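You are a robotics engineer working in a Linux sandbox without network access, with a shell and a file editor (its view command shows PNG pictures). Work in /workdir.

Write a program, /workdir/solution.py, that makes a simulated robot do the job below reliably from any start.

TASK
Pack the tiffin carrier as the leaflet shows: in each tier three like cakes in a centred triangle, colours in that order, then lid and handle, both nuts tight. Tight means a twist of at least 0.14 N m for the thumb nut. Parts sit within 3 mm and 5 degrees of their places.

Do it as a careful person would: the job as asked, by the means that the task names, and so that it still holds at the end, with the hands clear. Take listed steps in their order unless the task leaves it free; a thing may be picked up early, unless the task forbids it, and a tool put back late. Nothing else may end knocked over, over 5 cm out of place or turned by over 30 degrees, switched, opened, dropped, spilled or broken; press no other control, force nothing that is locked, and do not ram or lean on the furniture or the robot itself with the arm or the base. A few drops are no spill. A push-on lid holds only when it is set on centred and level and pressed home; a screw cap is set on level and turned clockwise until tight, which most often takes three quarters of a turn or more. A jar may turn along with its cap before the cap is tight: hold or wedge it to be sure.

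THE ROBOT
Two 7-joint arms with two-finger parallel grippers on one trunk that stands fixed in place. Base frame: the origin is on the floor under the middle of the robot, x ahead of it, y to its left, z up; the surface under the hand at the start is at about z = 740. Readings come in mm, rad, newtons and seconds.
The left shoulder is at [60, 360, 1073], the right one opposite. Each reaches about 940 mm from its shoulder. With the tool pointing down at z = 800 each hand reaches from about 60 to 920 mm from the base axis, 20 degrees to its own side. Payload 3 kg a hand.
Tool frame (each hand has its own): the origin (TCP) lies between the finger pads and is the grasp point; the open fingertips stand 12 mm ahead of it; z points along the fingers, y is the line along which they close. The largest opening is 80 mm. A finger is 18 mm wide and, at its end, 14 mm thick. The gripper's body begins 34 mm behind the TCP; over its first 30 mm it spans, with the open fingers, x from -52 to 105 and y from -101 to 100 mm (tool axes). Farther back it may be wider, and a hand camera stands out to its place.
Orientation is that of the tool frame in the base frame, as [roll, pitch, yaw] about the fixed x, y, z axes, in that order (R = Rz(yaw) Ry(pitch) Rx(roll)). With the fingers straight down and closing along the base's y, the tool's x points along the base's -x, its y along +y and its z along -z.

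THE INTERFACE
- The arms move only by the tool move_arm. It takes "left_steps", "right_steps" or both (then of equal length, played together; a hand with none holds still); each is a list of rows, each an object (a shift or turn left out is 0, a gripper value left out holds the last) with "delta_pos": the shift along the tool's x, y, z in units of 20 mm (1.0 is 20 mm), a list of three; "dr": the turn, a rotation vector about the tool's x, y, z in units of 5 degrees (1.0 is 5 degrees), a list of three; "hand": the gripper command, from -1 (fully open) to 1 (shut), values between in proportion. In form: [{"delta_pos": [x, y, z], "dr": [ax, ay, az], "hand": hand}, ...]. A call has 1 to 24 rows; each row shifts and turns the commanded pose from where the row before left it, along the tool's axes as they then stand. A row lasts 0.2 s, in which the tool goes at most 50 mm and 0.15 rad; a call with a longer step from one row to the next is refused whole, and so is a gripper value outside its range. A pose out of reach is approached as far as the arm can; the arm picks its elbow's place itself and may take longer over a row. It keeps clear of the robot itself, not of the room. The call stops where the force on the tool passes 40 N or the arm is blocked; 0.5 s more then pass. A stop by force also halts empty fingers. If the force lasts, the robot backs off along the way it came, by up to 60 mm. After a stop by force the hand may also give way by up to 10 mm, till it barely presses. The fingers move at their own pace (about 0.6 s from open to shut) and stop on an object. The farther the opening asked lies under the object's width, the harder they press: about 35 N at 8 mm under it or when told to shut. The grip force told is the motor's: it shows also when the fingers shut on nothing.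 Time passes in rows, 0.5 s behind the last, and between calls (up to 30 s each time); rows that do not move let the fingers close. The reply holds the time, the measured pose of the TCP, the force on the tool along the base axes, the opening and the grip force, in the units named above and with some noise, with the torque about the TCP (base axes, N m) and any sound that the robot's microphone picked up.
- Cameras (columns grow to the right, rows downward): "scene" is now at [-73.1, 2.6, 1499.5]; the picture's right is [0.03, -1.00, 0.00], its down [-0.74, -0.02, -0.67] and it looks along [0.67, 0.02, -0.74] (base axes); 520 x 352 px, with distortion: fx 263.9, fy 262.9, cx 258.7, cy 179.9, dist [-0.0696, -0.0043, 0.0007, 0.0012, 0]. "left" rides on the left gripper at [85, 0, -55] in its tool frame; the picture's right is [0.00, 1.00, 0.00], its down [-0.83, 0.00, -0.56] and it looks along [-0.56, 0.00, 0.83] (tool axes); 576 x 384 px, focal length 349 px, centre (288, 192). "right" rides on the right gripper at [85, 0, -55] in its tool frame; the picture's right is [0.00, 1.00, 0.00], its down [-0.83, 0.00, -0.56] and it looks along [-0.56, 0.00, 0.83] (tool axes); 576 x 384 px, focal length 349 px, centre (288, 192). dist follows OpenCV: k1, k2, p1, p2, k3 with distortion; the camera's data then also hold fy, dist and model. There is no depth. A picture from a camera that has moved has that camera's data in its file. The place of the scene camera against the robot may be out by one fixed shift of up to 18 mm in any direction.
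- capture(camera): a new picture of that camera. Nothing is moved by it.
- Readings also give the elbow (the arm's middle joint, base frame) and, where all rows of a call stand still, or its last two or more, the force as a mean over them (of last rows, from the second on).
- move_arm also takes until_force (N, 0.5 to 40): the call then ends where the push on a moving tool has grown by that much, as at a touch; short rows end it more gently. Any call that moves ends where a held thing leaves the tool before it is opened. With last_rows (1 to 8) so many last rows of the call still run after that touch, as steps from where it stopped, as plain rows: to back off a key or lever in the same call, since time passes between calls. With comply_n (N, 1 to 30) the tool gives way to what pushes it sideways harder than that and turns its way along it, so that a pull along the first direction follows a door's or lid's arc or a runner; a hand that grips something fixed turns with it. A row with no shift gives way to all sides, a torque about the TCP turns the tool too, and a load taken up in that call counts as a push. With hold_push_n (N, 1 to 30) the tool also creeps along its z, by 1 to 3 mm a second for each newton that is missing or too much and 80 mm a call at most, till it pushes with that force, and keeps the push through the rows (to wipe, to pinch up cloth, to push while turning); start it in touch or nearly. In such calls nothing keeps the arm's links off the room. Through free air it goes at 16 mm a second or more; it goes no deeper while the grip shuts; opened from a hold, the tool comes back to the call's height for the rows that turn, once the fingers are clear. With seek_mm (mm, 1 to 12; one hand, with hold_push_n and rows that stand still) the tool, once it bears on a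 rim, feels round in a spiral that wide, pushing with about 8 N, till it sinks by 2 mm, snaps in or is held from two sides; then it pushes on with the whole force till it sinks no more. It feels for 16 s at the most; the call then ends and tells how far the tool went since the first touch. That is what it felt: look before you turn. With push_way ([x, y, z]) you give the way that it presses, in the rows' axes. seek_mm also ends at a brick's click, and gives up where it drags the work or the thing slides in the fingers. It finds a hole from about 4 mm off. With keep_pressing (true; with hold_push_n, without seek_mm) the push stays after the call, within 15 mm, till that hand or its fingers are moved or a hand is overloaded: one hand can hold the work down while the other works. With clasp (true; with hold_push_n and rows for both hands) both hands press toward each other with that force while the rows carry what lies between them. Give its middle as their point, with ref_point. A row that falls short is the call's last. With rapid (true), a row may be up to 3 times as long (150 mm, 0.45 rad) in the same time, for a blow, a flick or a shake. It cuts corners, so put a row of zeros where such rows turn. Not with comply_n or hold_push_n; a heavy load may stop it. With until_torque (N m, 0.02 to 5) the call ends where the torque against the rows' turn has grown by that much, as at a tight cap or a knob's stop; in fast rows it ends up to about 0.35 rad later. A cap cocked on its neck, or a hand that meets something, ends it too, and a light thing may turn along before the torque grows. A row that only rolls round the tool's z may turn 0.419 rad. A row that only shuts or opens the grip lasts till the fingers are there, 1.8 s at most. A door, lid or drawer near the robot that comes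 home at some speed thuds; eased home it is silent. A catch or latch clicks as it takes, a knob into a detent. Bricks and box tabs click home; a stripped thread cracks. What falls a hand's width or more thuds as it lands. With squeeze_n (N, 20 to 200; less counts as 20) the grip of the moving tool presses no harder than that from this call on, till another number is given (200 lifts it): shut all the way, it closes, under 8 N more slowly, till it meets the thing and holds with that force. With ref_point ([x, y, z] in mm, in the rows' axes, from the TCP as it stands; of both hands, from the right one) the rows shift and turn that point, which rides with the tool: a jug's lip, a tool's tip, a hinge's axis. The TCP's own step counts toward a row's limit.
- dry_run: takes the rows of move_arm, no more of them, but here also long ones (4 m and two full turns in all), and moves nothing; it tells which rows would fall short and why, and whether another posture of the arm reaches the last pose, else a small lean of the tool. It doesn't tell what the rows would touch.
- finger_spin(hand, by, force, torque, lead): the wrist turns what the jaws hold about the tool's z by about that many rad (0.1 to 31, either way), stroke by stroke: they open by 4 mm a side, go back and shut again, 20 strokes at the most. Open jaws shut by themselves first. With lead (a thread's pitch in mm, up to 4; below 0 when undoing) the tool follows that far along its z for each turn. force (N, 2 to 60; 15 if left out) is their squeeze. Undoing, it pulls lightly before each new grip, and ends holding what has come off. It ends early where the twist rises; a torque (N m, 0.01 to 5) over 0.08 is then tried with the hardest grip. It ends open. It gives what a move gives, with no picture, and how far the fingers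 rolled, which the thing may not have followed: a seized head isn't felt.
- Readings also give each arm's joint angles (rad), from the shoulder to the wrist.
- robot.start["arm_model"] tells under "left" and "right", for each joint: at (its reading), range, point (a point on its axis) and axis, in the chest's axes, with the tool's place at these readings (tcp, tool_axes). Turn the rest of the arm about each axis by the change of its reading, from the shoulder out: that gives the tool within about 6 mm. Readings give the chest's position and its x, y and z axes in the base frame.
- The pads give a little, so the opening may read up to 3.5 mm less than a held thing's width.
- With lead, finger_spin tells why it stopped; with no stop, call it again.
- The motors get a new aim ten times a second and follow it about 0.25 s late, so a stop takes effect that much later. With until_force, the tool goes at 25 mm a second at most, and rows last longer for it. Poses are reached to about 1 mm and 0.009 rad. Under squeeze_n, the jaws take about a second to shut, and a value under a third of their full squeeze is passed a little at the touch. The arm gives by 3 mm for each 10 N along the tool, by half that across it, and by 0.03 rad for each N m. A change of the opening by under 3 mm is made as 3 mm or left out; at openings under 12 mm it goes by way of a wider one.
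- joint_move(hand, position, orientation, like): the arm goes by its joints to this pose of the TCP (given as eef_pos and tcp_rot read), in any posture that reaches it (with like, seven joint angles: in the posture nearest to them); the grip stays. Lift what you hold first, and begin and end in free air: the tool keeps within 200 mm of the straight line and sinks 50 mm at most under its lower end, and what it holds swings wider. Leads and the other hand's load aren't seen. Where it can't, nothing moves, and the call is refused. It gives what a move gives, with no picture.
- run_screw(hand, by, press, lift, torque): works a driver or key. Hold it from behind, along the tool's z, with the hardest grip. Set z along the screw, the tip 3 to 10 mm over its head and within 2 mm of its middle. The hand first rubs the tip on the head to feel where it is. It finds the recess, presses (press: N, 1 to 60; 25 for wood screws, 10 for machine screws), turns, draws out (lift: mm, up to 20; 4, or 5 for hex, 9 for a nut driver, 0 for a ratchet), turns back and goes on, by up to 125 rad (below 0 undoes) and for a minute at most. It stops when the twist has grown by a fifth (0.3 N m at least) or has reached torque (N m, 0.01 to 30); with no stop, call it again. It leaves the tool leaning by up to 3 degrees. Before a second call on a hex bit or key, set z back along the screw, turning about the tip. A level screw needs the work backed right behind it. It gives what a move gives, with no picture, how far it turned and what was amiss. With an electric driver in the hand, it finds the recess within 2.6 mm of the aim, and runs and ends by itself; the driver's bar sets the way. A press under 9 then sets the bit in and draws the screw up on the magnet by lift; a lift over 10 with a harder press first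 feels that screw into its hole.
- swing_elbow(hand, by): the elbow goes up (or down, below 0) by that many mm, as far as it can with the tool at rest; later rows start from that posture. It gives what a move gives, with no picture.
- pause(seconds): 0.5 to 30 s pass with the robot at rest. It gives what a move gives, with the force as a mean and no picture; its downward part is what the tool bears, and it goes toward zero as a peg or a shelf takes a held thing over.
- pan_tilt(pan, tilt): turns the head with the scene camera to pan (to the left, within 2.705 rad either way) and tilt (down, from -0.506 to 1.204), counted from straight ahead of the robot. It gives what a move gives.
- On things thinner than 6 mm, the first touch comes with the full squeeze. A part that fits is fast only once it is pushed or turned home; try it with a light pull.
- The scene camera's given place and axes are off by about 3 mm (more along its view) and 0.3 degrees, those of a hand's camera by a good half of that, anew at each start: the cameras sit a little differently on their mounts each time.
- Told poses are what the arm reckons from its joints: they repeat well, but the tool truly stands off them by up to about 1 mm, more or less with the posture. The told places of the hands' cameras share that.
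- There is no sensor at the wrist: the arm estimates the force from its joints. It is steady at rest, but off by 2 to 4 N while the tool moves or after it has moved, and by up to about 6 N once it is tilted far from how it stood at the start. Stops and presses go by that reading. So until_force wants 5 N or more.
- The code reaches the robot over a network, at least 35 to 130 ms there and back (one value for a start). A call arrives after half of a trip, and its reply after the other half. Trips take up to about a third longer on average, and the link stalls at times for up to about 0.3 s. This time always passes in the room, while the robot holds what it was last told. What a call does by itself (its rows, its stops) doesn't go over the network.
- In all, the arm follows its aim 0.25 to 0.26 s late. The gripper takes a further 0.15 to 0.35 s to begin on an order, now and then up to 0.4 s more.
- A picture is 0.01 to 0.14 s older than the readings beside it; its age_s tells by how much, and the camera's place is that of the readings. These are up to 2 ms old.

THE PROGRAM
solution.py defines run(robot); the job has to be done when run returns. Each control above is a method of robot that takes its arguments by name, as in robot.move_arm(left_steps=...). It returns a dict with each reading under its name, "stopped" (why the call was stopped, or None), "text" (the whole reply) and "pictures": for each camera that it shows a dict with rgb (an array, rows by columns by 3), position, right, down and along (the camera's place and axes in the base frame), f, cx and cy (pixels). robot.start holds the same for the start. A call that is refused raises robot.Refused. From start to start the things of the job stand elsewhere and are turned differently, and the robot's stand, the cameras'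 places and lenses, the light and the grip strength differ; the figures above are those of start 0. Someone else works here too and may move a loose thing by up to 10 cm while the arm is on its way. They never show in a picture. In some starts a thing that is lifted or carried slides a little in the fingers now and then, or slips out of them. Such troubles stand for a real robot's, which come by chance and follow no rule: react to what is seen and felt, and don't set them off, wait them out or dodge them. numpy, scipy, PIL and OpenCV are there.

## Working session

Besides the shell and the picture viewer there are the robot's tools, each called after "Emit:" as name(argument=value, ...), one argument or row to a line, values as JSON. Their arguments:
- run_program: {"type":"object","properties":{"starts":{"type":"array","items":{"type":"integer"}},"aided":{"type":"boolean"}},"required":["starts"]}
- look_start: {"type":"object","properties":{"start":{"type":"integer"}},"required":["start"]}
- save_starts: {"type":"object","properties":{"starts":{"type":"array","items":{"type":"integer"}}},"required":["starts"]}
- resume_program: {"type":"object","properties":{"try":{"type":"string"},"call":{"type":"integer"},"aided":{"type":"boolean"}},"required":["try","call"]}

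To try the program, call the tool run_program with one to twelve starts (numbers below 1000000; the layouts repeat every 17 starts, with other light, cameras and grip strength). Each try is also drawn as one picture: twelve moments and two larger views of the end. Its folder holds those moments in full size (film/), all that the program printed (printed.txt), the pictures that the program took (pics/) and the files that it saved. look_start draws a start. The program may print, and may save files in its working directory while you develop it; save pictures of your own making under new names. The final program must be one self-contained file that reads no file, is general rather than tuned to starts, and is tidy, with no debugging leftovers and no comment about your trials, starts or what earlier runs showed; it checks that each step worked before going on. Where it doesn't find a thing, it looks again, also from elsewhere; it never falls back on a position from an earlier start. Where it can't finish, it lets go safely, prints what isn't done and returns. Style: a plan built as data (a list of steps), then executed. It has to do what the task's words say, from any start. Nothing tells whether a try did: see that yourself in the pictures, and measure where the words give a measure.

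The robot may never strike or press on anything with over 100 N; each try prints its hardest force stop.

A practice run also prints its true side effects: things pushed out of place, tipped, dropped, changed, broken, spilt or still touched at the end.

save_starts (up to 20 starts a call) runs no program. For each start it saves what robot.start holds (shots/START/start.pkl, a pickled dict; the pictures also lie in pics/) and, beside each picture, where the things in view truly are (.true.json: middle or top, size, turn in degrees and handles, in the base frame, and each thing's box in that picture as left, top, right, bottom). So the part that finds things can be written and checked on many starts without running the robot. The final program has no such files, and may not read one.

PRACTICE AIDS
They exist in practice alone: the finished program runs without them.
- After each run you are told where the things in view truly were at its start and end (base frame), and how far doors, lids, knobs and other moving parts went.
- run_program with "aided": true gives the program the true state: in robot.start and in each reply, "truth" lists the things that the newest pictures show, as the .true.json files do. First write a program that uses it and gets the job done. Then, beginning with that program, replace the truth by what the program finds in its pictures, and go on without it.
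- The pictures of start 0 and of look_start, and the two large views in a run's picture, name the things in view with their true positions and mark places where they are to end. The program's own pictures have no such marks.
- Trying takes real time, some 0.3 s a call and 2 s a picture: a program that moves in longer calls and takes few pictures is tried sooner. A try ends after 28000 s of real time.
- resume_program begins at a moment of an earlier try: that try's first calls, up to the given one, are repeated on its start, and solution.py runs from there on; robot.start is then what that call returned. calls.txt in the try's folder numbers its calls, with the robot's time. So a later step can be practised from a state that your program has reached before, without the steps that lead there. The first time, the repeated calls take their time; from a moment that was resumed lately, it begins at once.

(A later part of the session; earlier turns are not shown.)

```bash
cd /workdir; cat dev/p3_fit.py dev/p4_arm.py
```

```text
# ---------------------------------------------------------------- measuring in pictures

TABLE_COLOUR = vec(122, 88, 65)


def colour_balance(view):
    """Gains that give the table, the commonest reddish thing in the space before the robot, its usual brown."""
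    spots = np.array([(x, y, TABLE) for x in range(500, 850, 6) for y in range(-520, 560, 6)])
    colours = view.sample(view.rgb, view.project(spots))[view.shows(spots)] + 1
    colours = colours[colours[:, 0] > colours[:, 1]]
    if len(colours) < 100:
        return vec(1, 1, 1)
    tones = np.log(np.c_[colours[:, ::2] / colours[:, 1:2], np.cbrt(colours[:, 1])])
    commonest = tones[cKDTree(tones).query_ball_point(tones, 0.1, return_length=True).argmax()]
    return TABLE_COLOUR / np.median(colours[norm(tones - commonest) < 0.15], 0)


class View:
    """A hand camera's picture; `mount` corrects the camera's told place on the hand."""

    def __init__(self, picture, tool, gap, mount, balance):
        self.tool, self.gap = tool, gap
        self.focus, self.centre = picture['f'], vec(picture['cx'], picture['cy']) - 0.5
        told = np.eye(4)
        told[:3] = np.c_[picture['right'], picture['down'], picture['along'], picture['position']]
        self.camera = tool @ nudged(inverse(tool) @ told, mount)
        # An overexposed channel is taken to be the brightest one, and may be brighter still.
        levels, self.overexposed = np.float32(picture['rgb'] * balance), picture['rgb'] > 250
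        self.rgb = cv2.GaussianBlur(np.where(self.overexposed, levels.max(2, keepdims=True), levels), (0, 0), 0.7)
        self.open = self.beside_fingers()

    def beside_fingers(self):
        mask = np.ones(self.rgb.shape[:2], np.uint8)
        for centre, half, _ in finger_shape(self.gap):
            corners = centre + (half + 1.2) * np.array(list(itertools.product((-1, 1), repeat=3)))
            pixels = self.project(carried(self.tool, corners))
            cv2.fillConvexPoly(mask, cv2.convexHull(pixels.round().astype(np.int32)), 0)
        mask[:3] = mask[-3:] = mask[:, :3] = mask[:, -3:] = 0
        return mask

    @property
    def eye(self):
        return self.camera[:3, 3]

    def steepness(self):
        """A weight for each pixel: high where it looks straight down, zero behind the fingers."""
        rows, columns = np.indices(self.open.shape)
        rays = np.dstack([columns - self.centre[0], rows - self.centre[1], np.full(rows.shape, self.focus)])
        return np.float32(self.open * np.maximum(-unit(rays) @ self.camera[2, :3], 0) ** 6)

    def chroma(self):
        rgb = self.rgb + 4
        return np.dstack([np.log(rgb[..., ::2] / rgb[..., 1:2]), rgb[..., 1]])

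    def colour_mask(self, colour):
        (low, high), doubt = COLOURS[colour], np.float32(0.15) * self.overexposed
        return ((self.chroma + doubt[..., [0, 2, 1]] >= low) & (self.chroma - doubt[..., 1:2] <= high)).all(2)

    def project(self, points):
        local = (points - self.eye) @ self.camera[:3, :3]
        return local[..., :2] / np.maximum(local[..., 2:], 1.0) * self.focus + self.centre

    def sample(self, image, pixels):
        flat = pixels.reshape(-1, 2).astype(np.float32)
        grid = np.resize(flat, (len(flat) // 512 + 1, 512, 2))
        values = cv2.remap(image, grid, None, cv2.INTER_LINEAR)
        return values.reshape(-1, *image.shape[2:])[:len(flat)].reshape(*pixels.shape[:-1], *image.shape[2:])

    def shows(self, points, screens=()):
        """Which points lie in the picture, behind neither the fingers nor the screening things."""
        pixels = self.project(points)
        shown = ((pixels > 3) & (pixels < vec(*self.open.shape[::-1]) - 4)).all(1)
        shapes = [(thing.kind.shape, thing.pose, 0.5 + 3 * thing.kind.roughness) for thing in screens]
        for shape, where, shrink in [(finger_shape(self.gap), self.tool, -0.8), *shapes]:
            local = inverse(where)
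            shown[shown] = ~hidden_by(shape, carried(local, points[shown]), carried(local, self.eye), shrink)
        return shown

    def edges_of(self, thing, screens=()):
        """The thing's edge points that this view can show, in its own frame, with tangents and tints."""
        edges = thing.kind.edges(carried(inverse(thing.pose), self.eye))
        points, tangents = (np.vstack([edge[k] for edge in edges]) for k in (0, 1))
        tints = np.vstack([np.tile(edge.tint, (len(edge.points), 1)) for edge in edges])
        shown = self.shows(carried(thing.pose, points), screens)
        return points[shown], tangents[shown], tints[shown]

    def normals(self, points, tangents):
        along = unit(self.project(points + 0.1 * tangents) - self.project(points))
        return np.stack([-along[..., 1], along[..., 0]], -1)

    def contrast(self, pixels, normals, tints, blur=0.0):
        """How much the colour steps across edges at these pixels."""
        image = cv2.GaussianBlur(self.rgb, (0, 0), blur) if blur > 0.75 else self.rgb
        across = max(0.75, 1.5 * blur) * normals
        step = self.sample(image, pixels - across) - self.sample(image, pixels + across)
        return np.where(tints.any(-1), (step * tints).sum(-1), norm(step))

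    def find_edges(self, points, tangents, tints, reach, blur=0.0):
        """For each model point the best edge within `reach` pixels: place, normal and trust."""
        pixels, normals = self.project(points), self.normals(points, tangents)
        offsets = np.arange(-reach - 0.5, reach + 0.6, 0.5)
        probes = pixels + offsets[:, None, None] * normals
        aside = normals[:, ::-1] * (1, -1)
        strength = self.contrast(np.array([probes - aside, probes, probes + aside]), normals, tints, blur).mean(0)
        before, middle, after = strength[:-2], strength[1:-1], strength[2:]
        merit = ((middle >= before) & (middle > after) & (middle > 5)) * np.sqrt(np.abs(middle))
        merit *= np.exp(-0.7 * (offsets[1:-1, None] / reach) ** 2)
        best = merit.argmax(0), np.arange(len(points))
        before, middle, after = before[best], middle[best], after[best]
        offset = offsets[1:-1][best[0]] + 0.25 * (after - before) / np.maximum(2 * middle - before - after, 1e-6)
        trust = (merit[best] > 0) * np.clip(middle / 25, 0, 1)
        return pixels + np.clip(offset, -reach, reach)[:, None] * normals, normals, trust


def span(limit, step):
    count = math.ceil(limit / step)
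    return np.arange(-count, count + 1) * step


def edge_scores(thing, twists, views, screens, blur=0.0):
    """How well the thing's edges stand out in the views when it is moved by each of the twists."""
    turns = (Rotation.from_rotvec(twists[:, 3:]).as_matrix() @ thing.pose[:3, :3]).transpose(0, 2, 1)
    scores = np.zeros(len(twists))
    for view in views:
        points, tangents, tints = view.edges_of(thing, {thing, *screens})
        if len(points):
            world = points @ turns + (thing.place + twists[:, :3])[:, None]
            pixels = view.project(world)
            contrast = view.contrast(pixels, view.normals(world, tangents @ turns), tints, blur)
            scores += (np.clip(contrast, -10, 30) * view.sample(view.open, pixels)).sum(1)
    return scores


def search(thing, views, screens=(), side=0.0, yaw=0.0, pivot=None):
    """Moves a standing thing, within these limits, to where its edges stand out best."""
    step = max(side / 10, 1.5 * min(norm(thing.place - view.eye) / view.focus for view in views))
    ranges = span(side, step), span(side, step), span(math.radians(yaw), step / thing.kind.radius)
    twists = np.array([(x, y, 0, 0, 0, turn) for x, y, turn in itertools.product(*ranges)])
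    if pivot is not None:
        twists[:, :3] += Rotation.from_rotvec(twists[:, 3:]).apply(thing.place - pivot) + pivot - thing.place
    thing.pose = nudged(thing.pose, twists[edge_scores(thing, twists, views, screens).argmax()])


def common_shift(things, view, screens, side):
    """The shift over the table, up to `side`, that makes the edges of all these things stand out best."""
    twists = np.array([(x, y, 0, 0, 0, 0) for x, y in itertools.product(span(side, side / 10), repeat=2)])
    return twists[sum(edge_scores(thing, twists, [view], screens) for thing in things).argmax(), :3]


def search_in_hand(thing, view, play):
    """Moves a held thing to where its edges stand out best, by random trials from coarse to fine.

    `play` is how far it may have slid along the tool's three axes and turned about them.
    """
    chance, axes, lever = np.random.default_rng(0), view.tool[:3, :3], thing.place - place_of(view.tool)
    freedom = np.r_[play[:3], np.radians(play[3:])]
    slides = chance.uniform(-1, 1, (1500, 6)) * freedom
    for blur in (6, 4, 2.5, 1.5):
        turns = slides[:, 3:] @ axes.T
        twists = np.c_[slides[:, :3] @ axes.T + Rotation.from_rotvec(turns).apply(lever) - lever, turns]
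        best = np.argsort(-edge_scores(thing, twists, [view], (), blur))[:20]
        variations = chance.normal(0, blur / 40, (600, 6)) * freedom
        slides = np.vstack([slides[best], np.repeat(slides[best], 30, 0) + variations])
    thing.pose = nudged(thing.pose, twists[best[0]])


def fit(freedom, views, screens=(), reaches=(4, 3, 2, 1.5, 1.5), view_spread=0.1, mount_spread=1e-3, drifts=()):
    """Fits things' edges to the views by robust least squares.

    `freedom` gives for each thing how far it may be off: sideways, in height, in tilt and in yaw.
    Each view may shift on its own by about view_spread, and all together on the hand by about
    mount_spread; the twist of that common shift is returned. `drifts` are first guesses of the views' shifts.
    """
    things = list(freedom)
    camera_spread = np.r_[1, 1, 1, np.radians([0.12] * 3)]
    spread = np.concatenate([np.r_[side, side, height, np.radians([tilt, tilt, yaw if thing.kind.period else 1e-3])]
                             for thing, (side, height, tilt, yaw) in freedom.items()]
                            + [camera_spread * view_spread] * len(views) + [camera_spread * mount_spread])
    total, cameras = np.zeros(len(spread)), [view.camera for view in views]
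    for view, own, drift in zip(views, total.reshape(-1, 6)[len(things):], drifts):
        view.camera, own[:3] = shifted(view.camera, drift), drift
    for round_number, reach in enumerate(reaches):
        if round_number in (0, 2):
            models = [(t, v, *view.edges_of(thing, {*things, *screens}))
                      for t, thing in enumerate(things) for v, view in enumerate(views)]
        matches = []
        for t, v, points, tangents, tints in models:
            if len(points):
                thing, view = things[t], views[v]
                world = carried(thing.pose, points)
                slack = (thing.kind.roughness + 0.1) * view.focus / np.median(norm(world - view.eye))
                found = view.find_edges(world, tangents @ thing.pose[:3, :3].T, tints, reach + 2 * slack, slack)
                matches.append((t, v, points, slack, *found))
        for _ in range(3):
            matrix, pull = np.diag(spread ** -2.0), -total / spread ** 2
            hits, counts = np.zeros((2, len(things)))
            for t, v, points, slack, targets, normals, trust in matches:
                view, world = views[v], carried(things[t].pose, points)
                pixels = view.project(world)
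                miss = ((targets - pixels) * normals).sum(1)
                slope = np.c_[normals * view.focus, -((pixels - view.centre) * normals).sum(1)]
                slope = slope / ((world - view.eye) @ view.camera[:3, 2])[:, None] @ view.camera[:3, :3].T
                lever = np.cross(world - view.eye, slope)
                rows = np.zeros((len(world), len(spread) // 6, 6))
                rows[:, t] = np.c_[slope, np.cross(world - things[t].place, slope)]
                rows[:, len(things) + v] = -np.c_[slope, lever]
                rows[:, -1] = -np.c_[slope @ view.tool[:3, :3], lever @ view.tool[:3, :3]]
                rows = rows.reshape(len(world), -1)
                weight = trust / (1 + (miss / (0.3 * reach + 2 * slack)) ** 2) ** 2 / (1 + slack ** 2)
                matrix += rows.T @ (rows * weight[:, None])
                pull += rows.T @ (weight * miss)
                hits[t] += ((np.abs(miss) < 1 + 1.5 * slack) & (trust > 0.3)).sum()
                counts[t] += len(miss)
            step = np.linalg.solve(matrix, pull)
            total += step
            twists = step.reshape(-1, 6)
            for thing, twist, hit, count in zip(things, twists, hits, counts):
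                thing.pose, thing.support, thing.seen = nudged(thing.pose, twist), hit / max(count, 1), int(hit)
            for view, twist in zip(views, twists[len(things):]):
                view.camera = nudged(view.camera, twist + (twists[-1].reshape(2, 3) @ view.tool[:3, :3].T).ravel())
    for view, camera in zip(views, cameras):
        view.fitted = view.camera  # DEV
        view.camera = camera
    return total[-6:]


class Chart:
    """Views laid over one another on a level grid, to find things by their colours."""

    CELL = 2.0

    def __init__(self, views, low, high):
        self.views, self.low = views, vec(*low[:2])
        self.size = tuple(int(cells) for cells in (vec(*high[:2]) - self.low) / self.CELL)
        self.layers = {}

    def layer(self, colour, height):
        """For each cell at that height, the share of the views that show the colour there."""
        if (colour, height) not in self.layers:
            sums = np.zeros((*self.size[::-1], 2), np.float32)
            for view in self.views:
                plane = np.c_[self.CELL * np.eye(3)[:, :2], vec(*self.low, height) - view.eye]
                lens = np.array([[view.focus, 0, view.centre[0]], [0, view.focus, view.centre[1]], [0, 0, 1]])
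                image = np.dstack([view.colour_mask(colour) * view.steepness, view.steepness])
                sums += cv2.warpPerspective(image, lens @ view.camera[:3, :3].T @ plane, self.size,
                                            flags=cv2.INTER_LINEAR | cv2.WARP_INVERSE_MAP)
            self.layers[colour, height] = sums[..., 0] / (sums[..., 1] + 1e-4)
        return self.layers[colour, height]

    def likeness(self, kind, yaw, level):
        steps = span(self.CELL * int(kind.radius / self.CELL + 12), self.CELL)
        score = 1.0
        for colour, solid, share in kind.patches:
            grid = np.stack([*np.meshgrid(steps, steps), np.full((len(steps),) * 2, solid.centre[2])], -1)
            kernel = np.float32(distance_to([solid], carried(pose(yaw=-yaw), grid)) <= 0)
            shown = cv2.filter2D(self.layer(colour, level + solid.centre[2]), -1, kernel / kernel.sum(),
                                 borderType=cv2.BORDER_CONSTANT)
            score = score * (np.minimum(shown / share, 1) if share else 1 - shown)
        return score

    def find(self, kind, level=TABLE):
        """Yields likely things of a kind, the likeliest first."""
        scores = np.array([self.likeness(kind, yaw, level) for yaw in kind.yaws])
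        best = scores.max(0)
        while best.max() > 0.35:
            row, column = np.unravel_index(best.argmax(), best.shape)
            thing = Thing(kind, pose((*(self.low + self.CELL * vec(column, row)), level),
                                     kind.yaws[scores[:, row, column].argmax()]))
            thing.likeness = best.max()  # DEV
            yield thing
            cv2.circle(best, (int(column), int(row)), int(1.4 * kind.radius / self.CELL), 0, -1)


# ---------------------------------------------------------------- the arms

CAMERA_PLACE, CAMERA_AXIS = vec(85, 0, -55), unit(vec(-85, 0, 125))
UPPER_ARM, FOREARM, FULL_STRETCH, WRIST_RANGE, ELBOW_KINK = 326.6, 392.8, 713.0, 152.0, math.radians(12)
ELBOW_UP = [0.0, -0.25, 0.0, 2.2, 0.0, 1.2, 0.0]
LOAD_ALARM, TOUCH = 'held thing left', 'force on the tool'


class Trouble(Exception):
    """Something went otherwise than planned."""


def viewing_pose(target, distance, heading, lean):
    """The tool pose from which the hand's camera looks straight at the target."""
    tool = tool_pose((0, 0, 0), heading, lean)
    return shifted(tool, target - carried(tool, CAMERA_PLACE + distance * CAMERA_AXIS))


class Arm:
    """One arm with its gripper and camera; both arms share the latest readings."""

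    def __init__(self, robot, side, readings):
        self.robot, self.side, self.readings = robot, side, readings
        self.sign = 1 if side == 'left' else -1
        self.shoulder = vec(*readings['chest position']) + (60, 360 * self.sign, 0)
        self.mount, self.load, self.hold = np.zeros(6), None, None
        self.balance = colour_balance(View(readings['pictures'][side], self.pose, self.gap, self.mount, 1.0))

    def reading(self, name):
        return np.array(self.readings[f'{self.side}_{name}'], float)

    @property
    def pose(self):
        return pose(self.reading('eef_pos'), *np.degrees(self.reading('tcp_rot'))[::-1])

    @property
    def place(self):
        return self.reading('eef_pos')

    @property
    def gap(self):
        return float(self.reading('finger_gap'))

    @property
    def holding(self):
        """Whether the readings show something between the fingers."""
        return self.gap > 1.2 and self.reading('grip_force') > 0.5

    @property
    def wound_up(self):
        """Whether the upper arm has crept round its own axis, which in the end drives the shoulder to its stop."""
        return abs(self.reading('joint angles')[2]) > 0.7

    def bearing_to(self, place):
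        return bearing(place - self.shoulder)

    def wrist_turn(self, tool):
        """How far the wrist is turned from the middle of its range."""
        return wrap(heading_of(tool) - self.bearing_to(place_of(tool)) + 45 * self.sign)

    def wrist(self, tool, forearm=None):
        """The wrist's centre for a forearm that points this way; by default as near the shoulder as it can be."""
        flange, axes = carried(tool, (0, 0, -207)), tool[:3, :3]
        outward = bearing((flange - self.shoulder) @ axes)
        swerve = 0 if forearm is None else np.clip(wrap(bearing(forearm @ axes) - outward, 180), -35, 35)
        return flange - 88 * axes @ toward(outward + swerve)

    def forearms(self, tool):
        """The ways that the forearm may point, as the arm swings its elbow to either side of upright."""
        wrist = self.wrist(tool)
        stretch, outward = norm(wrist - self.shoulder), unit(wrist - self.shoulder)
        dip = math.acos(min(1.0, (stretch ** 2 + FOREARM ** 2 - UPPER_ARM ** 2) / (2 * stretch * FOREARM))) + ELBOW_KINK
        upward = unit(UP - outward[2] * outward)
        sideways = np.cross(outward, upward)
        return [math.cos(dip) * outward - math.sin(dip) * unit(upward + swing * sideways) for swing in (-0.8, 0, 0.8)]

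    def forearm_clearance(self, tool, cloud):
        """The least distance from the points to the forearm, whose joint stands out on the inner side."""
        least, wrist = np.inf, self.wrist(tool)
        tall = cloud[(cloud[:, 2] > max(TABLE + 10, wrist[2] - 110 - tilt_of(tool))) & (cloud[:, 0] < wrist[0] + 200)]
        for along in self.forearms(tool) if len(tall) else ():
            inward = self.sign * unit(np.cross(tool[:3, 2], along))
            local = (tall - self.wrist(tool, along)) @ np.c_[along, inward, np.cross(along, inward)]
            least = min(least, norm(local - np.clip(local, (-FOREARM, 0, 0), (0, 100, 0))).min())
        return least - 59 - 0.08 * tilt_of(tool)

    def ease(self, tool):
        """The margin by which the pose is within reach, in mm or degrees; below zero it is not."""
        stretch = norm(self.wrist(tool) - self.shoulder)
        return min(FULL_STRETCH - stretch, stretch - 230 - 4 * tilt_of(tool), WRIST_RANGE - abs(self.wrist_turn(tool)))

    def within_reach(self, tool, margin=4.0):
        """The pose, drawn back toward the shoulder if the arm would be stretched there."""
        excess = norm(self.wrist(tool) - self.shoulder) + margin - FULL_STRETCH
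        return shifted(tool, -1.2 * max(0, excess) * toward(self.bearing_to(place_of(tool))))

    def path(self, start, end, stride):
        """Poses from start to end in a straight line, the wrist turning the way that its range allows."""
        turn = self.wrist_turn(end) - self.wrist_turn(start)
        turn += self.bearing_to(place_of(end)) - self.bearing_to(place_of(start))
        swing = vec(*(place_of(end) - place_of(start)), 0, 0, math.radians(turn))
        tip = twist_between(np.eye(4), inverse(nudged(start, swing)) @ end)
        angle = math.degrees(norm(swing[3:]) + norm(tip[3:]))
        count = math.ceil(max(norm(swing[:3]) / stride, angle / min(7.5, 1.0 + stride / 4), 1e-3))
        shares = np.arange(1, count + 1) / count
        return [nudged(start, share * swing) @ nudged(np.eye(4), share * tip) for share in shares]

    def rows(self, target, stride):
        """The rows that lead to the target, and a row of rest."""
        poses = [self.pose, *self.path(self.pose, target, stride)]
        steps = [twist_between(np.eye(4), inverse(here) @ there) for here, there in zip(poses, poses[1:])]
        return [{'delta_pos': (s[:3] / 20).tolist(), 'dr': (np.degrees(s[3:]) / 5).tolist()} for s in steps] + [{}]

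    def call(self, control, **arguments):
        try:
            reply = getattr(self.robot, control)(**arguments)
        except self.robot.Refused as refusal:
            raise Trouble(f'{control} was refused: {refusal}') from refusal
        self.readings.update(reply)
        if self.load:
            self.load.pose = self.pose @ self.hold
        return reply

    def play(self, rows, **options):
        """Plays the rows; returns why they were cut short, or None."""
        size = math.ceil(len(rows) / math.ceil(len(rows) / 24))
        for first in range(0, len(rows), size):
            reply = self.call('move_arm', **{f'{self.side}_steps': rows[first:first + size]}, **options)
            warnings = (key for key in reply if 'out of reach' in key or 'leant on' in key)
            reason = reply['stopped'] or next(warnings, None)
            if reason:
                return reason
        return None

    def follow(self, target, stride, **options):
        """Goes straight toward the target; returns the touch that ended the move, or None."""
        for _ in range(4):
            reason = self.play(self.rows(target, stride), **options)
            false_alarm = reason and LOAD_ALARM in reason and (self.holding or not self.load or self.load.kind in CAKES)
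            if not false_alarm:
                break
        if reason and not ('until_force' in options and TOUCH in reason):
            raise Trouble(f'the {self.side} arm stopped short: {reason}')
        return reason

    def move(self, target, stride=40.0):
        for _ in range(2):
            self.follow(target, stride)
            if norm(self.place - place_of(target)) < 6:
                return
        raise Trouble(f'the {self.side} arm did not arrive')

    def settle(self, target, within=0.5):
        """Trims the pose until it is as near the target as the motors' steps allow."""
        for _ in range(5):
            error = twist_between(self.pose, target)
            if norm(error[:2]) < within and abs(error[2]) < 1 and math.degrees(norm(error[3:])) < 0.75 * within:
                return
            self.move(target, stride=8)

    def press(self, target, force, stride=3.0):
        """Goes slowly toward the target; returns whether a touch ended the move."""
        return self.follow(target, stride, until_force=force) is not None

    def unwind(self):
        self.call('joint_move', hand=self.side, position=self.place.tolist(),
                  orientation=self.reading('tcp_rot').tolist(), like=ELBOW_UP)

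    def set_gap(self, gap):
        reason = self.play([{'hand': float(np.clip(1 - gap / 40, -1, 1))}, {}])
        if reason and LOAD_ALARM not in reason:
            raise Trouble(f'the {self.side} fingers stopped: {reason}')
        if reason:
            self.await_fingers(gap)

    def await_fingers(self, gap):
        """Waits until the fingers rest, at that opening or on something."""
        for _ in range(10):
            before = self.gap
            self.call('pause', seconds=0.6)
            if abs(self.gap - before) < 0.4 and -1.5 < self.gap - gap < (np.inf if self.holding else 1.5):
                return

    def pinch(self, gap):
        """Closes on something soft until it is held lightly and steadily, a little tighter at each try.

        The jaws press hard if they meet a thing well short of the opening asked. So they come up
        to it with their shortest stroke, of 3 mm, which they make when asked for little over 2.
        """
        for opening in np.arange(gap, gap - 4, -0.8):
            self.set_gap(opening + 9)
            self.set_gap(opening + 2.7)
            self.play([{'hand': 1 - (self.gap - 2.2) / 40}, {}])
            felt = []
            for _ in range(3):
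                self.call('pause', seconds=0.6)
                felt.append((self.gap, self.reading('grip_force')))
            gaps, forces = np.transpose(felt)
            if np.ptp(gaps) < 0.4 and 0.6 < forces.mean() < 4:
                return

    def take_up(self, thing):
        """Notes how the thing now sits in the hand."""
        self.load, self.hold = thing, inverse(self.pose) @ thing.pose

    def look(self):
        picture = self.robot.capture(camera=self.side)['pictures'][self.side]
        return View(picture, self.pose, self.gap, self.mount, self.balance)
```

```bash
cd /workdir; cat dev/p5_room.py dev/p8_plan.py; cat tmp/t83.py
```

```text
# ---------------------------------------------------------------- knowing the room

# How far a thing may be off in a fit: sideways, in height, in tilt and in yaw.
STANDING, CAKE_FREE = (5, 0.5, 0.1, 5), (5, 2, 0.1, 1)
SURVEY = {'left': (450, 170), 'right': (-360, -80)}


def refine(thing, views, screens):
    """Fits a thing that is known to within a few mm; returns whether the views bear it out."""
    views = [view for view in views if view.shows(thing.skin[::20]).mean() > 0.3]
    views = sorted(views, key=lambda view: norm(view.eye - thing.place))[:3]
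    if not views:
        return False
    search(thing, views[:1], screens, side=6)
    turned_any_way = thing.kind.period and len(thing.kind.yaws) == 1
    turns = range(0, thing.kind.period, 60) if turned_any_way else [0]
    trials = [Thing(thing.kind, thing.pose @ pose(yaw=turn)) for turn in turns]
    for trial in trials:
        if thing.kind.period:
            search(trial, views, screens, side=6 * (thing.kind in SMALL), yaw=32 if turned_any_way else 4)
            search(trial, views[:1], screens, side=2, yaw=4)
        fit({trial: STANDING}, views, screens, view_spread=1.0 if len(views) > 1 else 0.1)
    best = max(trials, key=lambda trial: trial.support)
    thing.pose, thing.support, thing.seen = best.pose, best.support, best.seen
    return thing.confirmed


def sighting(thing, view, screens, side=5.0):
    """A copy of the thing, fitted to one view."""
    found = Thing(thing.kind, thing.pose)
    search(found, [view], screens, side=side, yaw=2 * bool(thing.kind.period))
    fit({found: STANDING}, [view], screens)
    return found


class Room:
    """The things on the table as last seen, and the moves and looks that keep clear of them."""

    def __init__(self, robot):
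        readings = dict(robot.start)
        self.arms = [Arm(robot, side, readings) for side in ('left', 'right')]
        self.things, self.packed, self.table_top = [], [], None

    def one(self, kind):
        for thing in self.things:
            if thing.kind is kind:
                return thing
        raise Trouble(f'the {kind.name} has not been found')

    def loose(self, kind):
        return [thing for thing in self.things if thing.kind is kind and thing not in self.packed]

    def packed_of(self, kind):
        return [thing for thing in self.packed if thing.kind is kind]

    def others(self, *ignored):
        return [thing for thing in self.things if thing not in ignored]

    def cloud(self, *ignored):
        return np.vstack([thing.skin for thing in self.others(*ignored)] + [np.empty((0, 3))])

    def inside_table(self, place):
        """How far the place lies from the table's edge."""
        return cv2.pointPolygonTest(self.table_top, (float(place[0]), float(place[1])), True)

    def off_tray(self, place):
        """How far the place lies outside the tray's edge."""
        trays = [thing for thing in self.things if thing.kind is TRAY]
        column = [box(*((-half, half) for half in TRAY.shape[0].half[:2]), (-1000, 1000))]
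        return min((distance_to(column, carried(inverse(tray.pose), place)) for tray in trays), default=np.inf)

    def on_tray_edge(self, thing):
        """Whether a cake may stand askew, partly on the tray and partly on the table."""
        return thing.kind in CAKES and -4 < self.off_tray(thing.place) < 22 and thing.place[2] < TABLE + 12

    def ground(self, thing):
        """Sets the height of a cake or a loose part to that of what it stands on."""
        if thing in self.packed and thing.kind not in CAKES:
            return
        level = TABLE + TRAY_TOP * np.clip((22 - self.off_tray(thing.place)) / 26, 0, 1) * (thing.kind in SMALL)
        for tier in self.packed:
            if tier.kind in TIERS and thing.kind in CAKES and level_distance(tier.place, thing.place) < 60:
                level = tier.place[2] + TIER_FLOOR
        thing.pose[2, 3] = level

    @staticmethod
    def clearance(arm, tool, gap, cloud, enough=25.0):
        """The least distance from the hand and forearm to the points, counted up to `enough`."""
        near = carried(inverse(tool), cloud)
        (x, y, z), beyond = np.abs(near.T) - enough, near[:, 2] - enough
        by_fingers = (x < 11) & (y < gap / 2 + 27) & (beyond < 12)
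        by_body = (x < 110) & (y < 110) & (beyond < -34)
        near = near[(by_fingers | by_body) & (z < 260)]
        least = distance_to(hand_shape(gap), near).min(initial=enough) if len(near) else enough
        return min(least, arm.forearm_clearance(tool, cloud))

    def travel(self, arm, target):
        """Up, across and down to the target, no higher than it takes to clear everything."""
        cloud = self.cloud(arm.load)

        def free(tool):
            if arm.load:
                near = carried(inverse(tool @ arm.hold), cloud)
                near = near[norm(near) < arm.load.kind.radius + 60]
                if distance_to(arm.load.kind.shape, near).min(initial=np.inf) < 12:
                    return False
            return self.clearance(arm, tool, arm.gap, cloud) > 15

        lowest = min(arm.place[2], target[2, 3])
        if level_distance(arm.place, place_of(target)) > 40:
            hanging = arm.place[2] - arm.load.skin[:, 2].min() if arm.load else 12
            lowest = max(lowest, TABLE + TIER_RIM + 10 + hanging)
        for height in np.arange(lowest, max(lowest, 1080) + 1, 15):
            start, end = (arm.within_reach(raised(tool, max(0, height - tool[2, 3]))) for tool in (arm.pose, target))
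            if all(free(tool) for tool in [end, start, *arm.path(start, end, 25)]):
                break
        corners = [start, end, target]
        way = arm.path(start, end, 25)
        if min(arm.ease(tool) for tool in way) < min(3, arm.ease(start), arm.ease(end)):
            corners[1:1] = [arm.within_reach(tool, 25) for tool in way[len(way) // 4::len(way) // 4 + 1]]
        for corner in corners:
            if norm(twist_between(arm.pose, corner) * (1, 1, 1, 100, 100, 100)) > 2.5:
                arm.move(corner, stride=25 if arm.load else 40)

    def park(self, arm):
        rest = tool_pose((450, 520 * arm.sign, 1110))
        if norm(arm.place - place_of(rest)) > 20:
            self.travel(arm, rest)
        if arm.wound_up:
            arm.unwind()

    def make_way_for(self, arm):
        self.park(next(other for other in self.arms if other is not arm))

    def nearest_arm(self, place):
        return min(self.arms, key=lambda arm: norm(place - arm.shoulder))

    def look_at(self, arm, target, distance, aside=0.0, lean=-10.0):
        """A view of the target from about that distance and direction, counted from the arm's own side."""
        if arm.wound_up:
            self.park(arm)
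        cloud = self.cloud(arm.load)
        changes = itertools.product((0, 40, 80, 140), span(90, 15), span(40, 8))
        for farther, turn, tip in sorted(changes, key=lambda c: 0.4 * c[0] + 0.5 * abs(c[1]) + abs(c[2])):
            tool = viewing_pose(target, distance + farther, arm.bearing_to(target) + aside + turn, lean + tip)
            if abs(lean + tip) < 36 and arm.ease(tool) > 18 and tool[2, 3] > TABLE + 70:
                if self.clearance(arm, tool, 80, cloud) > 20:
                    self.make_way_for(arm)
                    self.travel(arm, tool)
                    if arm.gap < 70 and not arm.load:
                        arm.set_gap(80)
                    return arm.look()
        raise Trouble(f'the {arm.side} hand has no place to look from')

    def recognise(self, kind, chart, known, level=TABLE):
        """Yields the things of a kind that the chart shows apart from the known ones."""
        def plausible(thing):
            behind = any(thing.place[0] > other.place[0] + 60 for other in known if other.kind is LEAFLET)
            taken = any(other.distance(thing.place + 8 * UP) < 4 for other in known if other.kind is not TRAY)
            return not behind and not taken and self.inside_table(thing.place) > -20

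        if not kind.edges:
            yield from chart.find(kind)
            return
        for thing in itertools.islice(filter(plausible, chart.find(kind, level)), STOCK.get(kind, 1) + 3):
            if level == TABLE:
                self.ground(thing)
            height = thing.place[2]
            if refine(thing, chart.views, known):
                thing.pose[2, 3] = height
                yield thing

    def survey(self, shift=(0, 0, 0)):
        """Looks over the whole table and notes all the things that are not packed yet."""
        views = []
        for arm in self.arms:
            self.make_way_for(arm)
            arm.set_gap(80)
            outer, inner = SURVEY[arm.side]
            for x, y, lean in ((470, outer, -18), (700, outer, -8), (680, inner, -8), (470, inner, -18)):
                self.travel(arm, tool_pose(vec(x, y, 1105) + shift, 0, lean))
                views.append(arm.look())
        self.read_survey(views)

    def read_survey(self, views):
        chart = Chart(views, (260, -800), (1200, 840))
        bare = cv2.erode(np.uint8(chart.layer('table', TABLE) > 0.5), np.ones((5, 5)))
        contour = max(cv2.findContours(bare, cv2.RETR_EXTERNAL, cv2.CHAIN_APPROX_SIMPLE)[0], key=cv2.contourArea)
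        self.table_top = np.float32(chart.low + chart.CELL * cv2.convexHull(contour))
        self.things = list(self.packed)
        for kind, count in STOCK.items():
            found = self.recognise(kind, chart, self.things)
            if kind in FALLEN:
                found = itertools.chain(found, self.recognise(FALLEN[kind], chart, self.things))
            for thing in itertools.islice(found, count - len(self.packed_of(kind))):
                self.things.append(thing)

    def missing(self):
        found = Counter(thing.kind.name for thing in self.things)
        return [kind.name for kind, count in STOCK.items() if found[kind.name] < count]

    def locate(self, arm, thing):
        """Finds a loose thing anew, near where it was last seen; returns the view that shows it."""
        close = 190 + 1.2 * thing.kind.radius
        level = thing.place[2] if thing in self.packed else TABLE
        for distance, aside, lean in ((close, 30, -26), (380, 0, -10), (380, -70, -10)):
            view = self.look_at(arm, thing.place + 10 * UP, distance, aside * arm.sign, lean)
            chart = Chart([view], thing.place - 230, thing.place + 230)
            found = list(self.recognise(thing.kind, chart, self.others(thing), level))
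            if found:
                where = min(found, key=lambda other: norm(other.place - thing.place)).pose
                reversed_ends = abs(wrap(yaw_of(where) - yaw_of(thing.pose))) > 90
                thing.pose = where @ pose(yaw=thing.kind.period * reversed_ends)
                return view
        raise Trouble(f'the {thing.kind.name} is not where it was')

    def find_moved(self, view, *ignored):
        """Looks for the loose things that this view should show plainly and does not; returns them."""
        moved = [thing for thing in self.others(*self.packed, *ignored) if thing.kind.edges
                 and view.shows(thing.skin[::10], self.others(thing)).mean() > 0.85
                 and not sighting(thing, view, self.others(thing), side=7).confirmed]
        for thing in moved:
            LOG('moved?', self.arms[0], thing)  # DEV
            self.locate(self.nearest_arm(thing.place), thing)
        return moved


# ---------------------------------------------------------------- the plan

Step = namedtuple('Step', 'name action arguments', defaults=[()])
# The seat abreast of the rods comes first: between two neighbours the hand could hardly get at it.
TRIANGLE = [26 * toward(angle) + TIER_FLOOR * UP for angle in (90, 210, 330)]
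TRIES = 10

PLAN = [
    Step('find the parts', Packer.find_parts),
    Step('gauge the hand cameras', Packer.gauge_cameras),
    Step('stand the frame within reach', Packer.ready_frame),
    Step('green tier onto the rods', Packer.fill, (GREEN_TIER, FRAME, [DISH_FLOOR * UP])),
    Step('three red cakes', Packer.fill, (ANG_KU, GREEN_TIER, TRIANGLE)),
    Step('pink tier onto the rods', Packer.fill, (PINK_TIER, FRAME, [(DISH_FLOOR + TIER_PITCH) * UP])),
    Step('three green cakes', Packer.fill, (PANDAN, PINK_TIER, TRIANGLE)),
    Step('cream tier onto the rods', Packer.fill, (CREAM_TIER, FRAME, [(DISH_FLOOR + 2 * TIER_PITCH) * UP])),
    Step('three yellow cakes', Packer.fill, (APAM, CREAM_TIER, TRIANGLE)),
    Step('lid', Packer.fill, (LID, CREAM_TIER, [TIER_PITCH * UP])),
    Step('handle', Packer.fill, (HANDLE, FRAME, [HANDLE_SEAT * UP])),
    Step('first thumb nut', Packer.fasten, (HOLES[0],)),
    Step('second thumb nut', Packer.fasten, (HOLES[1],)),
]
LAST_STEP = Step('hands clear', Packer.withdraw)


def carry_out(packer, step):
    """Does a step, taking stock afresh after each setback; returns whether it got done."""
    TAG[0] = step.name  # DEV
    for setbacks in range(TRIES):
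        try:
            if setbacks:
                packer.recover()
            step.action(packer, *step.arguments)
            return True
        except Trouble as trouble:
            print(f'{step.name}: {trouble}')
            note('TROUBLE', packer.arms[0].readings['time'], trouble)  # DEV
    return False


def run(robot):
    packer = Packer(robot)
    ROOM.append(packer)  # DEV
    undone = list(itertools.dropwhile(functools.partial(carry_out, packer), PLAN))
    if not carry_out(packer, LAST_STEP):
        undone.append(LAST_STEP)
    print('Not done: ' + ', '.join(step.name for step in undone) if undone else 'The carrier is packed.')
"""stress: python3 t83.py "[(layout,seed),...]" """
exec(open('/workdir/dev/sim.py').read())
import traceback
class Rough(Sim):
    def find_parts(s):
        for arm in s.arms: s.make_way_for(arm); arm.set_gap(80)
    def close_on(s,arm,thing,tool):
        s.takes+=1
        if s.takes in s.bad: s.robot.events.append('*'); raise Trouble('injected')
        super().close_on(arm,thing,tool)
def note(*a): pass
TAG=['']
for k,seed in eval(sys.argv[1]):
    H=make(k,False) if k<17 else random_layout(k); H.robot.check=False; H.__class__=Rough; g=np.random.default_rng([k,seed]); H.takes=0
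    if seed>=100:
        shot=load('059_start71')[seed-100]; H.things=room_at(shot).things; H.restlessness=3
    H.bad={int(g.integers(1,7))} if seed else set()
    H.chance=np.random.default_rng([k,seed,1])
    for t in H.things:
        if seed and t.kind.edges: t.pose=shifted(t.pose,(*g.normal(0,1.5,2),0))
    t0=time.time(); msg='ok'; tr=[]
    for step in PLAN[1:]:
        for setbacks in range(4):
            try:
                if setbacks: H.recover()
                step.action(H,*step.arguments); break
            except Trouble as e:
                if 'injected' not in str(e): H.robot.events.append('<%s>'%e)
        else: msg='FAIL '+step.name; break
    f=H.one(FRAME)
    print((k,seed),msg,'%.0fs cpu %.0fs'%(H.robot.r['time'],time.time()-t0),'site',f.place[:2].astype(int),'strain %.0f'%H.strain_at(f.pose),' '.join(H.robot.events),flush=True)
    if msg!='ok': pickle.dump([(t.kind.name,t.pose,t in H.packed) for t in H.things],open(f'/workdir/tmp/fail{k}.pkl','wb'))
```

```bash
cd /workdir; sed -n 1,290p dev/p6_hands.py
```

```text
# ---------------------------------------------------------------- taking and setting down

class Grip(namedtuple('Grip', 'opened shut held released fine rough play')):
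    """How a kind of thing is gripped.

    The openings: to come down with, to ask for, the least and most to expect, and to let go with.
    The grasps, as tool poses in the thing's own frame: fine ones to pack it, rough ones only to fetch it.
    The play: how far the thing may slide and turn in the fingers, along and about the tool's axes.
    """

    @property
    def grasps(self):
        return self.fine + self.rough


Stance = namedtuple('Stance', 'cost tool')
Transfer = namedtuple('Transfer', 'cost arm tool gap goal')
Clearing = namedtuple('Clearing', 'cost aim blockers')
FAR_LEANS = (14, 24, -14, -24, -35, -46)
EASY_REACH, ROD_REACH, OVER_RODS, NUT_GRIP, CAKE_DROP = 740.0, 770.0, ROD_TOP + 18, 15.5, 2.0
AS_IT_LIES, NEARLY_UPRIGHT, NEARLY_ON_RIM = pose(), pose(3.4 * UP, roll=-18), pose(1.2 * UP, roll=-14)


def from_above(height, leans, heading=0.0):
    return [tool_pose((height + min(2.5, 0.1 * abs(lean))) * UP - 0.1 * lean * toward(heading), heading, lean)
            for lean in leans]


def by_the_wall(radius, height, angles, leans):
    return [tool_pose(radius * toward(side * angle) + (height + 0.1 * abs(lean)) * UP, side * (angle + 90), lean)
            for angle in angles for side in (-1, 1) for lean in leans]


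def cake_grip(height):
    off_centre = [shifted(tool, (x, 0, 0)) for x in (-3, 3) for tool in from_above(height, [0])]
    fine, rough = from_above(height, (0, 7, -7)) + off_centre, from_above(height - 1.5, FAR_LEANS)
    return Grip(52, 35.4, (29, 37), 41, fine, rough, (3.5, 0, 0, 0, 0, 0))


GRIPS = {
    FRAME: Grip(24, 0, (1.2, 7), 24, by_the_wall(63, 21.4, (45, 70, 90, 110, 135), [0]),
                by_the_wall(63, 21, (45, 70, 90, 110, 135), (14, -14)), None),
    **dict.fromkeys(TIERS, Grip(26, 0, (1.2, 7), 16, by_the_wall(62.5, 37, [63], [0]),
                                by_the_wall(62.5, 37, (45, 81, 99, 135), (0, 14, -14)), (6, 1, 8, 0, 12, 5))),
    LID: Grip(56, 0, (29, 38), 52, from_above(28.5, [0]), from_above(28.5, FAR_LEANS), (6, 0.5, 8, 0, 12, 0)),
    HANDLE: Grip(80, 0, (69, 77), 80, from_above(27, (0, 14, -14), 90), from_above(27, FAR_LEANS, 90),
                 (6, 0.5, 14, 0, 15, 0)),
    FALLEN_HANDLE: Grip(80, 0, (69, 77), 80, [tool_pose((0, 27, 17.5), 90, -46), tool_pose((0, 27, 17.5), -90, 24)],
                        [tool_pose((0, 27, 16), heading, lean) for heading in (-90, 90) for lean in (0, 14, -14, -30)],
                        None),
    NUT: Grip(44, 0, (21, 29), 33, from_above(NUT_GRIP, [0]), from_above(NUT_GRIP, FAR_LEANS), (6, 0.5, 6, 0, 12, 0)),
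    UPTURNED_NUT: Grip(44, 0, (21, 29), 33, [tool_pose((-1.5, 0, 17.3), 0, 27)], from_above(NUT_GRIP, FAR_LEANS), None),
    FALLEN_NUT: Grip(44, 0, (21, 29), 40, [tool_pose((0, 5.4, 18.4), 90, -46), tool_pose((0, 3, 20), -90, 24)],
                     [tool_pose(18 * UP, heading, lean) for heading in (-90, 90) for lean in (0, 14, -14, -30)], None),
    ANG_KU: cake_grip(19), PANDAN: cake_grip(22), APAM: cake_grip(22),
}


def cheapest(choices):
    return min(choices, key=lambda choice: choice.cost, default=None)


class Hands(Room):
    """Chooses arms and grasps, takes things and stands them on the table."""

    def __init__(self, robot):
        super().__init__(robot)
        self.chance, self.restlessness = np.random.default_rng(1), 0.0
        self.site, self.refusals = Thing(CARRIER, pose()), Counter()

    def whim(self):
        """A small random cost after a setback, so that the same choice is not made over and over."""
        return self.chance.uniform(0, self.restlessness)

    @staticmethod
    def reachable(arm, kind, where, grasp):
        """Yields the tool poses for a grasp, over the turns that leave a thing at `where` looking the same."""
        headroom = carried(where @ grasp, HAND_CORNERS)[:, 2].min() - TABLE
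        awkward = tilt_of(grasp) / 4 + 2 * max(0, 14 - headroom) + 2 * norm(grasp[:2, 3]) * (kind in CAKES)
        height = where[2, 3] - TABLE
        rise = max(60, OVER_RODS - height) if height > TRAY_TOP + 1 else 60
        for turn in range(0, 360, kind.period or 10) if headroom > 4 else ():
            tool = where @ pose(yaw=turn) @ grasp
            ease = min(arm.ease(tool), arm.ease(raised(tool, rise)))
            if ease > 1:
                stretch = max(0, 30 - ease) / 2 + 3 * max(0, 6 - ease)
                crossing = max(0, -arm.sign * tool[1, 3]) / 50
                yield Stance(awkward + stretch + abs(arm.wrist_turn(tool)) / 30 + crossing, tool)

    def approaches(self, thing):
        """All the arms and tool poses that could grip the thing if nothing stood around it."""
        return [(arm, stance.tool) for grasp in GRIPS[thing.kind].grasps for arm in self.arms
                for stance in self.reachable(arm, thing.kind, thing.pose, grasp)]

    def movable(self, *ignored):
        return [thing for thing in self.others(*self.packed, *ignored)
                if thing.kind in GRIPS and thing.kind is not FRAME]

    def stance(self, arm, kind, where, grasp, gap, cloud):
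        """The best tool pose for a grasp that keeps clear of the points, or None."""
        choices = [Stance(cost + self.whim(), tool) for cost, tool in self.reachable(arm, kind, where, grasp)]
        cloud = np.vstack([cloud, carried(where, kind.skin[kind.skin[:, 2] > TIER_RIM + 10])])
        cloud = cloud[(level_distance(cloud, place_of(where)) < 300) | (cloud[:, 2] > TABLE + 30)]
        clear = []
        for cost, tool in sorted(choices, key=lambda choice: choice.cost):
            if not clear or cost < cheapest(clear).cost:
                room = self.clearance(arm, tool, gap, cloud, enough=12)
                if room > 1.0:
                    clear.append(Stance(cost + 2 * (12 - room), tool))
        return cheapest(clear)

    def picks(self, thing, where, grasps, *gone):
        """Yields the ways to grip a thing that stands at `where`, with the fingers less wide if need be."""
        grip, cloud = GRIPS[thing.kind], self.cloud(thing, *gone)
        for arm, grasp in itertools.product(self.arms, grasps):
            for penalty, gap in ((0, grip.opened), (30, grip.released)):
                pick = self.stance(arm, thing.kind, where, grasp, gap, cloud)
                if pick:
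                    yield Transfer(pick.cost + penalty, arm, pick.tool, gap, None)
                    break

    def transfer(self, thing, where, goals, grasps, avoid=()):
        """The best way from `where` to the first of the goals that the thing can be taken to, or None."""
        picks = sorted(self.picks(thing, where, grasps), key=lambda pick: pick.cost)
        picks = [pick for arm in self.arms for pick in [pick for pick in picks if pick.arm is arm][:8]]
        cloud = np.vstack([self.cloud(thing), *avoid])
        for goal in goals if picks else ():
            ways = []
            for pick in picks:
                grasp = inverse(where) @ pick.tool
                put = self.stance(pick.arm, thing.kind, goal, grasp, GRIPS[thing.kind].released, cloud)
                if put:
                    ways.append(pick._replace(cost=pick.cost + put.cost, goal=put.tool @ inverse(grasp)))
            if ways:
                return cheapest(ways)
        return None

    def free_spots(self, thing, arms):
        """Yields poses on the bare table within reach of these arms, roomy and near ones first."""
        grid = np.array([(x, y, TABLE) for x in range(360, 860, 20) for y in range(-700, 701, 20)])
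        reach = np.max([level_distance(grid, arm.shoulder) for arm in arms], 0)
        taken = cKDTree(np.vstack([self.cloud(thing), self.site.skin])[:, :2])
        inside = np.array([self.inside_table(spot) for spot in grid]) - min(thing.kind.radius, 65)
        strain = np.maximum(0, 220 - level_distance(grid, self.site.place)) + np.maximum(0, reach - EASY_REACH + 40)
        foot, spots = np.unique((thing.kind.skin * (1, 1, 0) / 12).round() * 12, axis=0), []
        for turn in range(0, thing.kind.period or 1, 45):
            yaw = yaw_of(thing.pose) + turn
            covered = grid[:, None] + carried(pose(yaw=yaw), foot)
            room = np.minimum(taken.query(covered[..., :2], distance_upper_bound=70)[0].min(1), inside)
            cost = level_distance(grid, thing.place) + 3 * strain - 6 * np.minimum(room, 70)
            spots += [(cost[k], grid[k], yaw) for k in np.flatnonzero((room > 16) & (reach < EASY_REACH + 60))]
        tried = []
        for _, place, yaw in sorted(spots, key=lambda spot: spot[0]):
            if all(norm(place - other) > 35 or yaw != turned for other, turned in tried):
                tried.append((place, yaw))
                yield pose(place, yaw)

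    def hover(self, way, thing, earlier_view):
        """Measures the thing once more from just above it; returns whether it is still there."""
        arm, screens = way.arm, self.others(thing)
        self.make_way_for(arm)
        self.travel(arm, raised(way.tool, 50))
        arm.set_gap(way.gap)
        view = arm.look()
        found = sighting(thing, view, screens)
        LOG('under', arm, thing, found)  # DEV
        if not found.confirmed:
            return False
        if thing.kind in CAKES and level_distance(found.place, thing.place) < 5:
            fit({found: CAKE_FREE}, [view, earlier_view], screens, view_spread=0.15)
        elif norm(found.place - thing.place) < 3:
            fit({found: STANDING}, [view, earlier_view], screens, view_spread=0.3)
        thing.pose = found.pose
        self.ground(thing)
        return True

    def take(self, thing, plan):
        """Finds the thing and grips it by the way that plan() gives; returns that way, or None if there is none."""
        way = plan()
        for looked_before in range(5):
            arm, known = way.arm if way else self.nearest_arm(thing.place), thing.place
            view = self.locate(arm, thing)
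            if self.find_moved(view, thing) or not looked_before or norm(thing.place - known) > 6:
                way = plan()
            else:
                way = way._replace(tool=shifted(way.tool, thing.place - known))
            if not way:
                return None
            grasp = inverse(thing.pose) @ way.tool
            if way.arm is arm and self.hover(way, thing, view):
                self.close_on(arm, thing, thing.pose @ grasp)
                LOG('taken', arm, thing, way.cost)  # DEV
                return way
        raise Trouble(f'the {thing.kind.name} is not under the hand')

    def close_on(self, arm, thing, tool):
        # The frame's rim is so low that the inner finger has to creep down as far as the floor of the dish.
        short = 3 if thing.kind is FRAME else 0
        arm.settle(raised(tool, 28), within=1.0)
        if arm.press(raised(tool, short), 8):
            raise Trouble(f'the fingers met something above the {thing.kind.name}')
        arm.settle(raised(tool, short), within=0.8)
        if short:
            arm.press(raised(tool, -0.1 * tilt_of(tool)), 6, stride=1.0)
        (arm.pinch if thing.kind in CAKES else arm.set_gap)(GRIPS[thing.kind].shut)
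        arm.take_up(thing)
        if thing.kind in CAKES:
            arm.hold[1, 3] = 0
        self.check_grip(arm)

    @staticmethod
    def has_load(arm):
        """Whether the load is still in the hand; a cake may press so faintly that only a picture tells."""
        least, most = GRIPS[arm.load.kind].held
        if not least < arm.gap < most:
            return False
        return arm.holding or arm.load.kind in CAKES and sighting(arm.load, arm.look(), (), side=3).confirmed

    def check_grip(self, arm):
        if not self.has_load(arm):
            raise Trouble(f'the {arm.load.kind.name} is not in the hand')

    def lift(self, arm):
        arm.move(raised(arm.pose, 25), stride=10)
        self.check_grip(arm)

    def lower(self, arm, goal):
        """Lowers the load until it rests at the goal; a cake is too soft to be pressed down, and stops just short."""
        tool = goal @ inverse(arm.hold)
        if arm.load.kind in CAKES:
            arm.settle(raised(tool, CAKE_DROP + 6))
            arm.settle(raised(tool, CAKE_DROP))
        elif not arm.press(raised(tool, 8), 10, stride=5):
            arm.settle(raised(tool, 8))
            arm.press(raised(tool, -8), 6, stride=1.5)

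    @staticmethod
    def let_go(arm):
        released, arm.load = GRIPS[arm.load.kind].released, None
        arm.set_gap(released)
        arm.move(raised(arm.pose, 45), stride=12)

    def clear_way(self, thing, lanes):
        """If other loose things keep the hands from the thing, sets the fewest of them aside.

        `lanes` holds, for each thing that waits its turn, a measure of how well points keep out of the way to it.
        """
        near = self.movable(thing, *lanes)
        fixed, best = self.cloud(thing, *near), Clearing(np.inf, None, [])
        for arm, tool in self.approaches(thing):
            lane = functools.partial(self.clearance, arm, tool, GRIPS[thing.kind].opened)
            if best.cost and lane(fixed) > 3:
                blockers = [other for other in near if lane(other.skin) < 4]
                cost = sum(other.kind.radius + 100 * self.refusals[other.kind] + 10 * self.whim() for other in blockers)
                best = cheapest([best, Clearing(cost and cost + 5 * max(0, 12 - arm.ease(tool)), lane, blockers)])
        for other in sorted(best.blockers, key=lambda other: other.place[0]):
            if best.aim(other.skin) < 4:
                self.set_aside(other, {**lanes, thing: best.aim})

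    def set_aside(self, thing, lanes, suits=None, attitude=AS_IT_LIES):
        """Stands the thing on a free spot that suits the purpose, where the carrier will not hem it in."""
        def suitable(spot):
            clear = all(lane(carried(spot, thing.kind.skin)) > 12 for lane in lanes.values())
            return clear and (not suits or all(suits(shifted(spot, slack)) for slack in circle(6, 0, 3)))

        def spots():
            pickers = {pick.arm for pick in self.picks(thing, thing.pose, grasps)}
            for arms in [[arm] for arm in self.arms if arm in pickers] + [self.arms]:
                yield from itertools.islice(filter(suitable, self.free_spots(thing, arms)), 40)

        def plan():
            return self.transfer(thing, thing.pose, (spot @ attitude for spot in spots()), grasps, [self.site.skin])

        self.clear_way(thing, lanes)
        grasps = GRIPS[thing.kind].grasps if attitude is AS_IT_LIES else GRIPS[thing.kind].fine
        way = plan()
        if way:
            self.find_moved(self.look_at(way.arm, place_of(way.goal), 380))
        way = self.take(thing, plan)
        if not way:
            self.refusals[thing.kind] += 1
            raise Trouble(f'there is no way to fetch the {thing.kind.name}')
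        self.lift(way.arm)
        self.stand(way.arm, way.goal)

    def stand_up(self, fallen, kind):
        """Tips a thing that lies on its side so far back that it drops onto its foot when let go."""
        def tippable(where):
```

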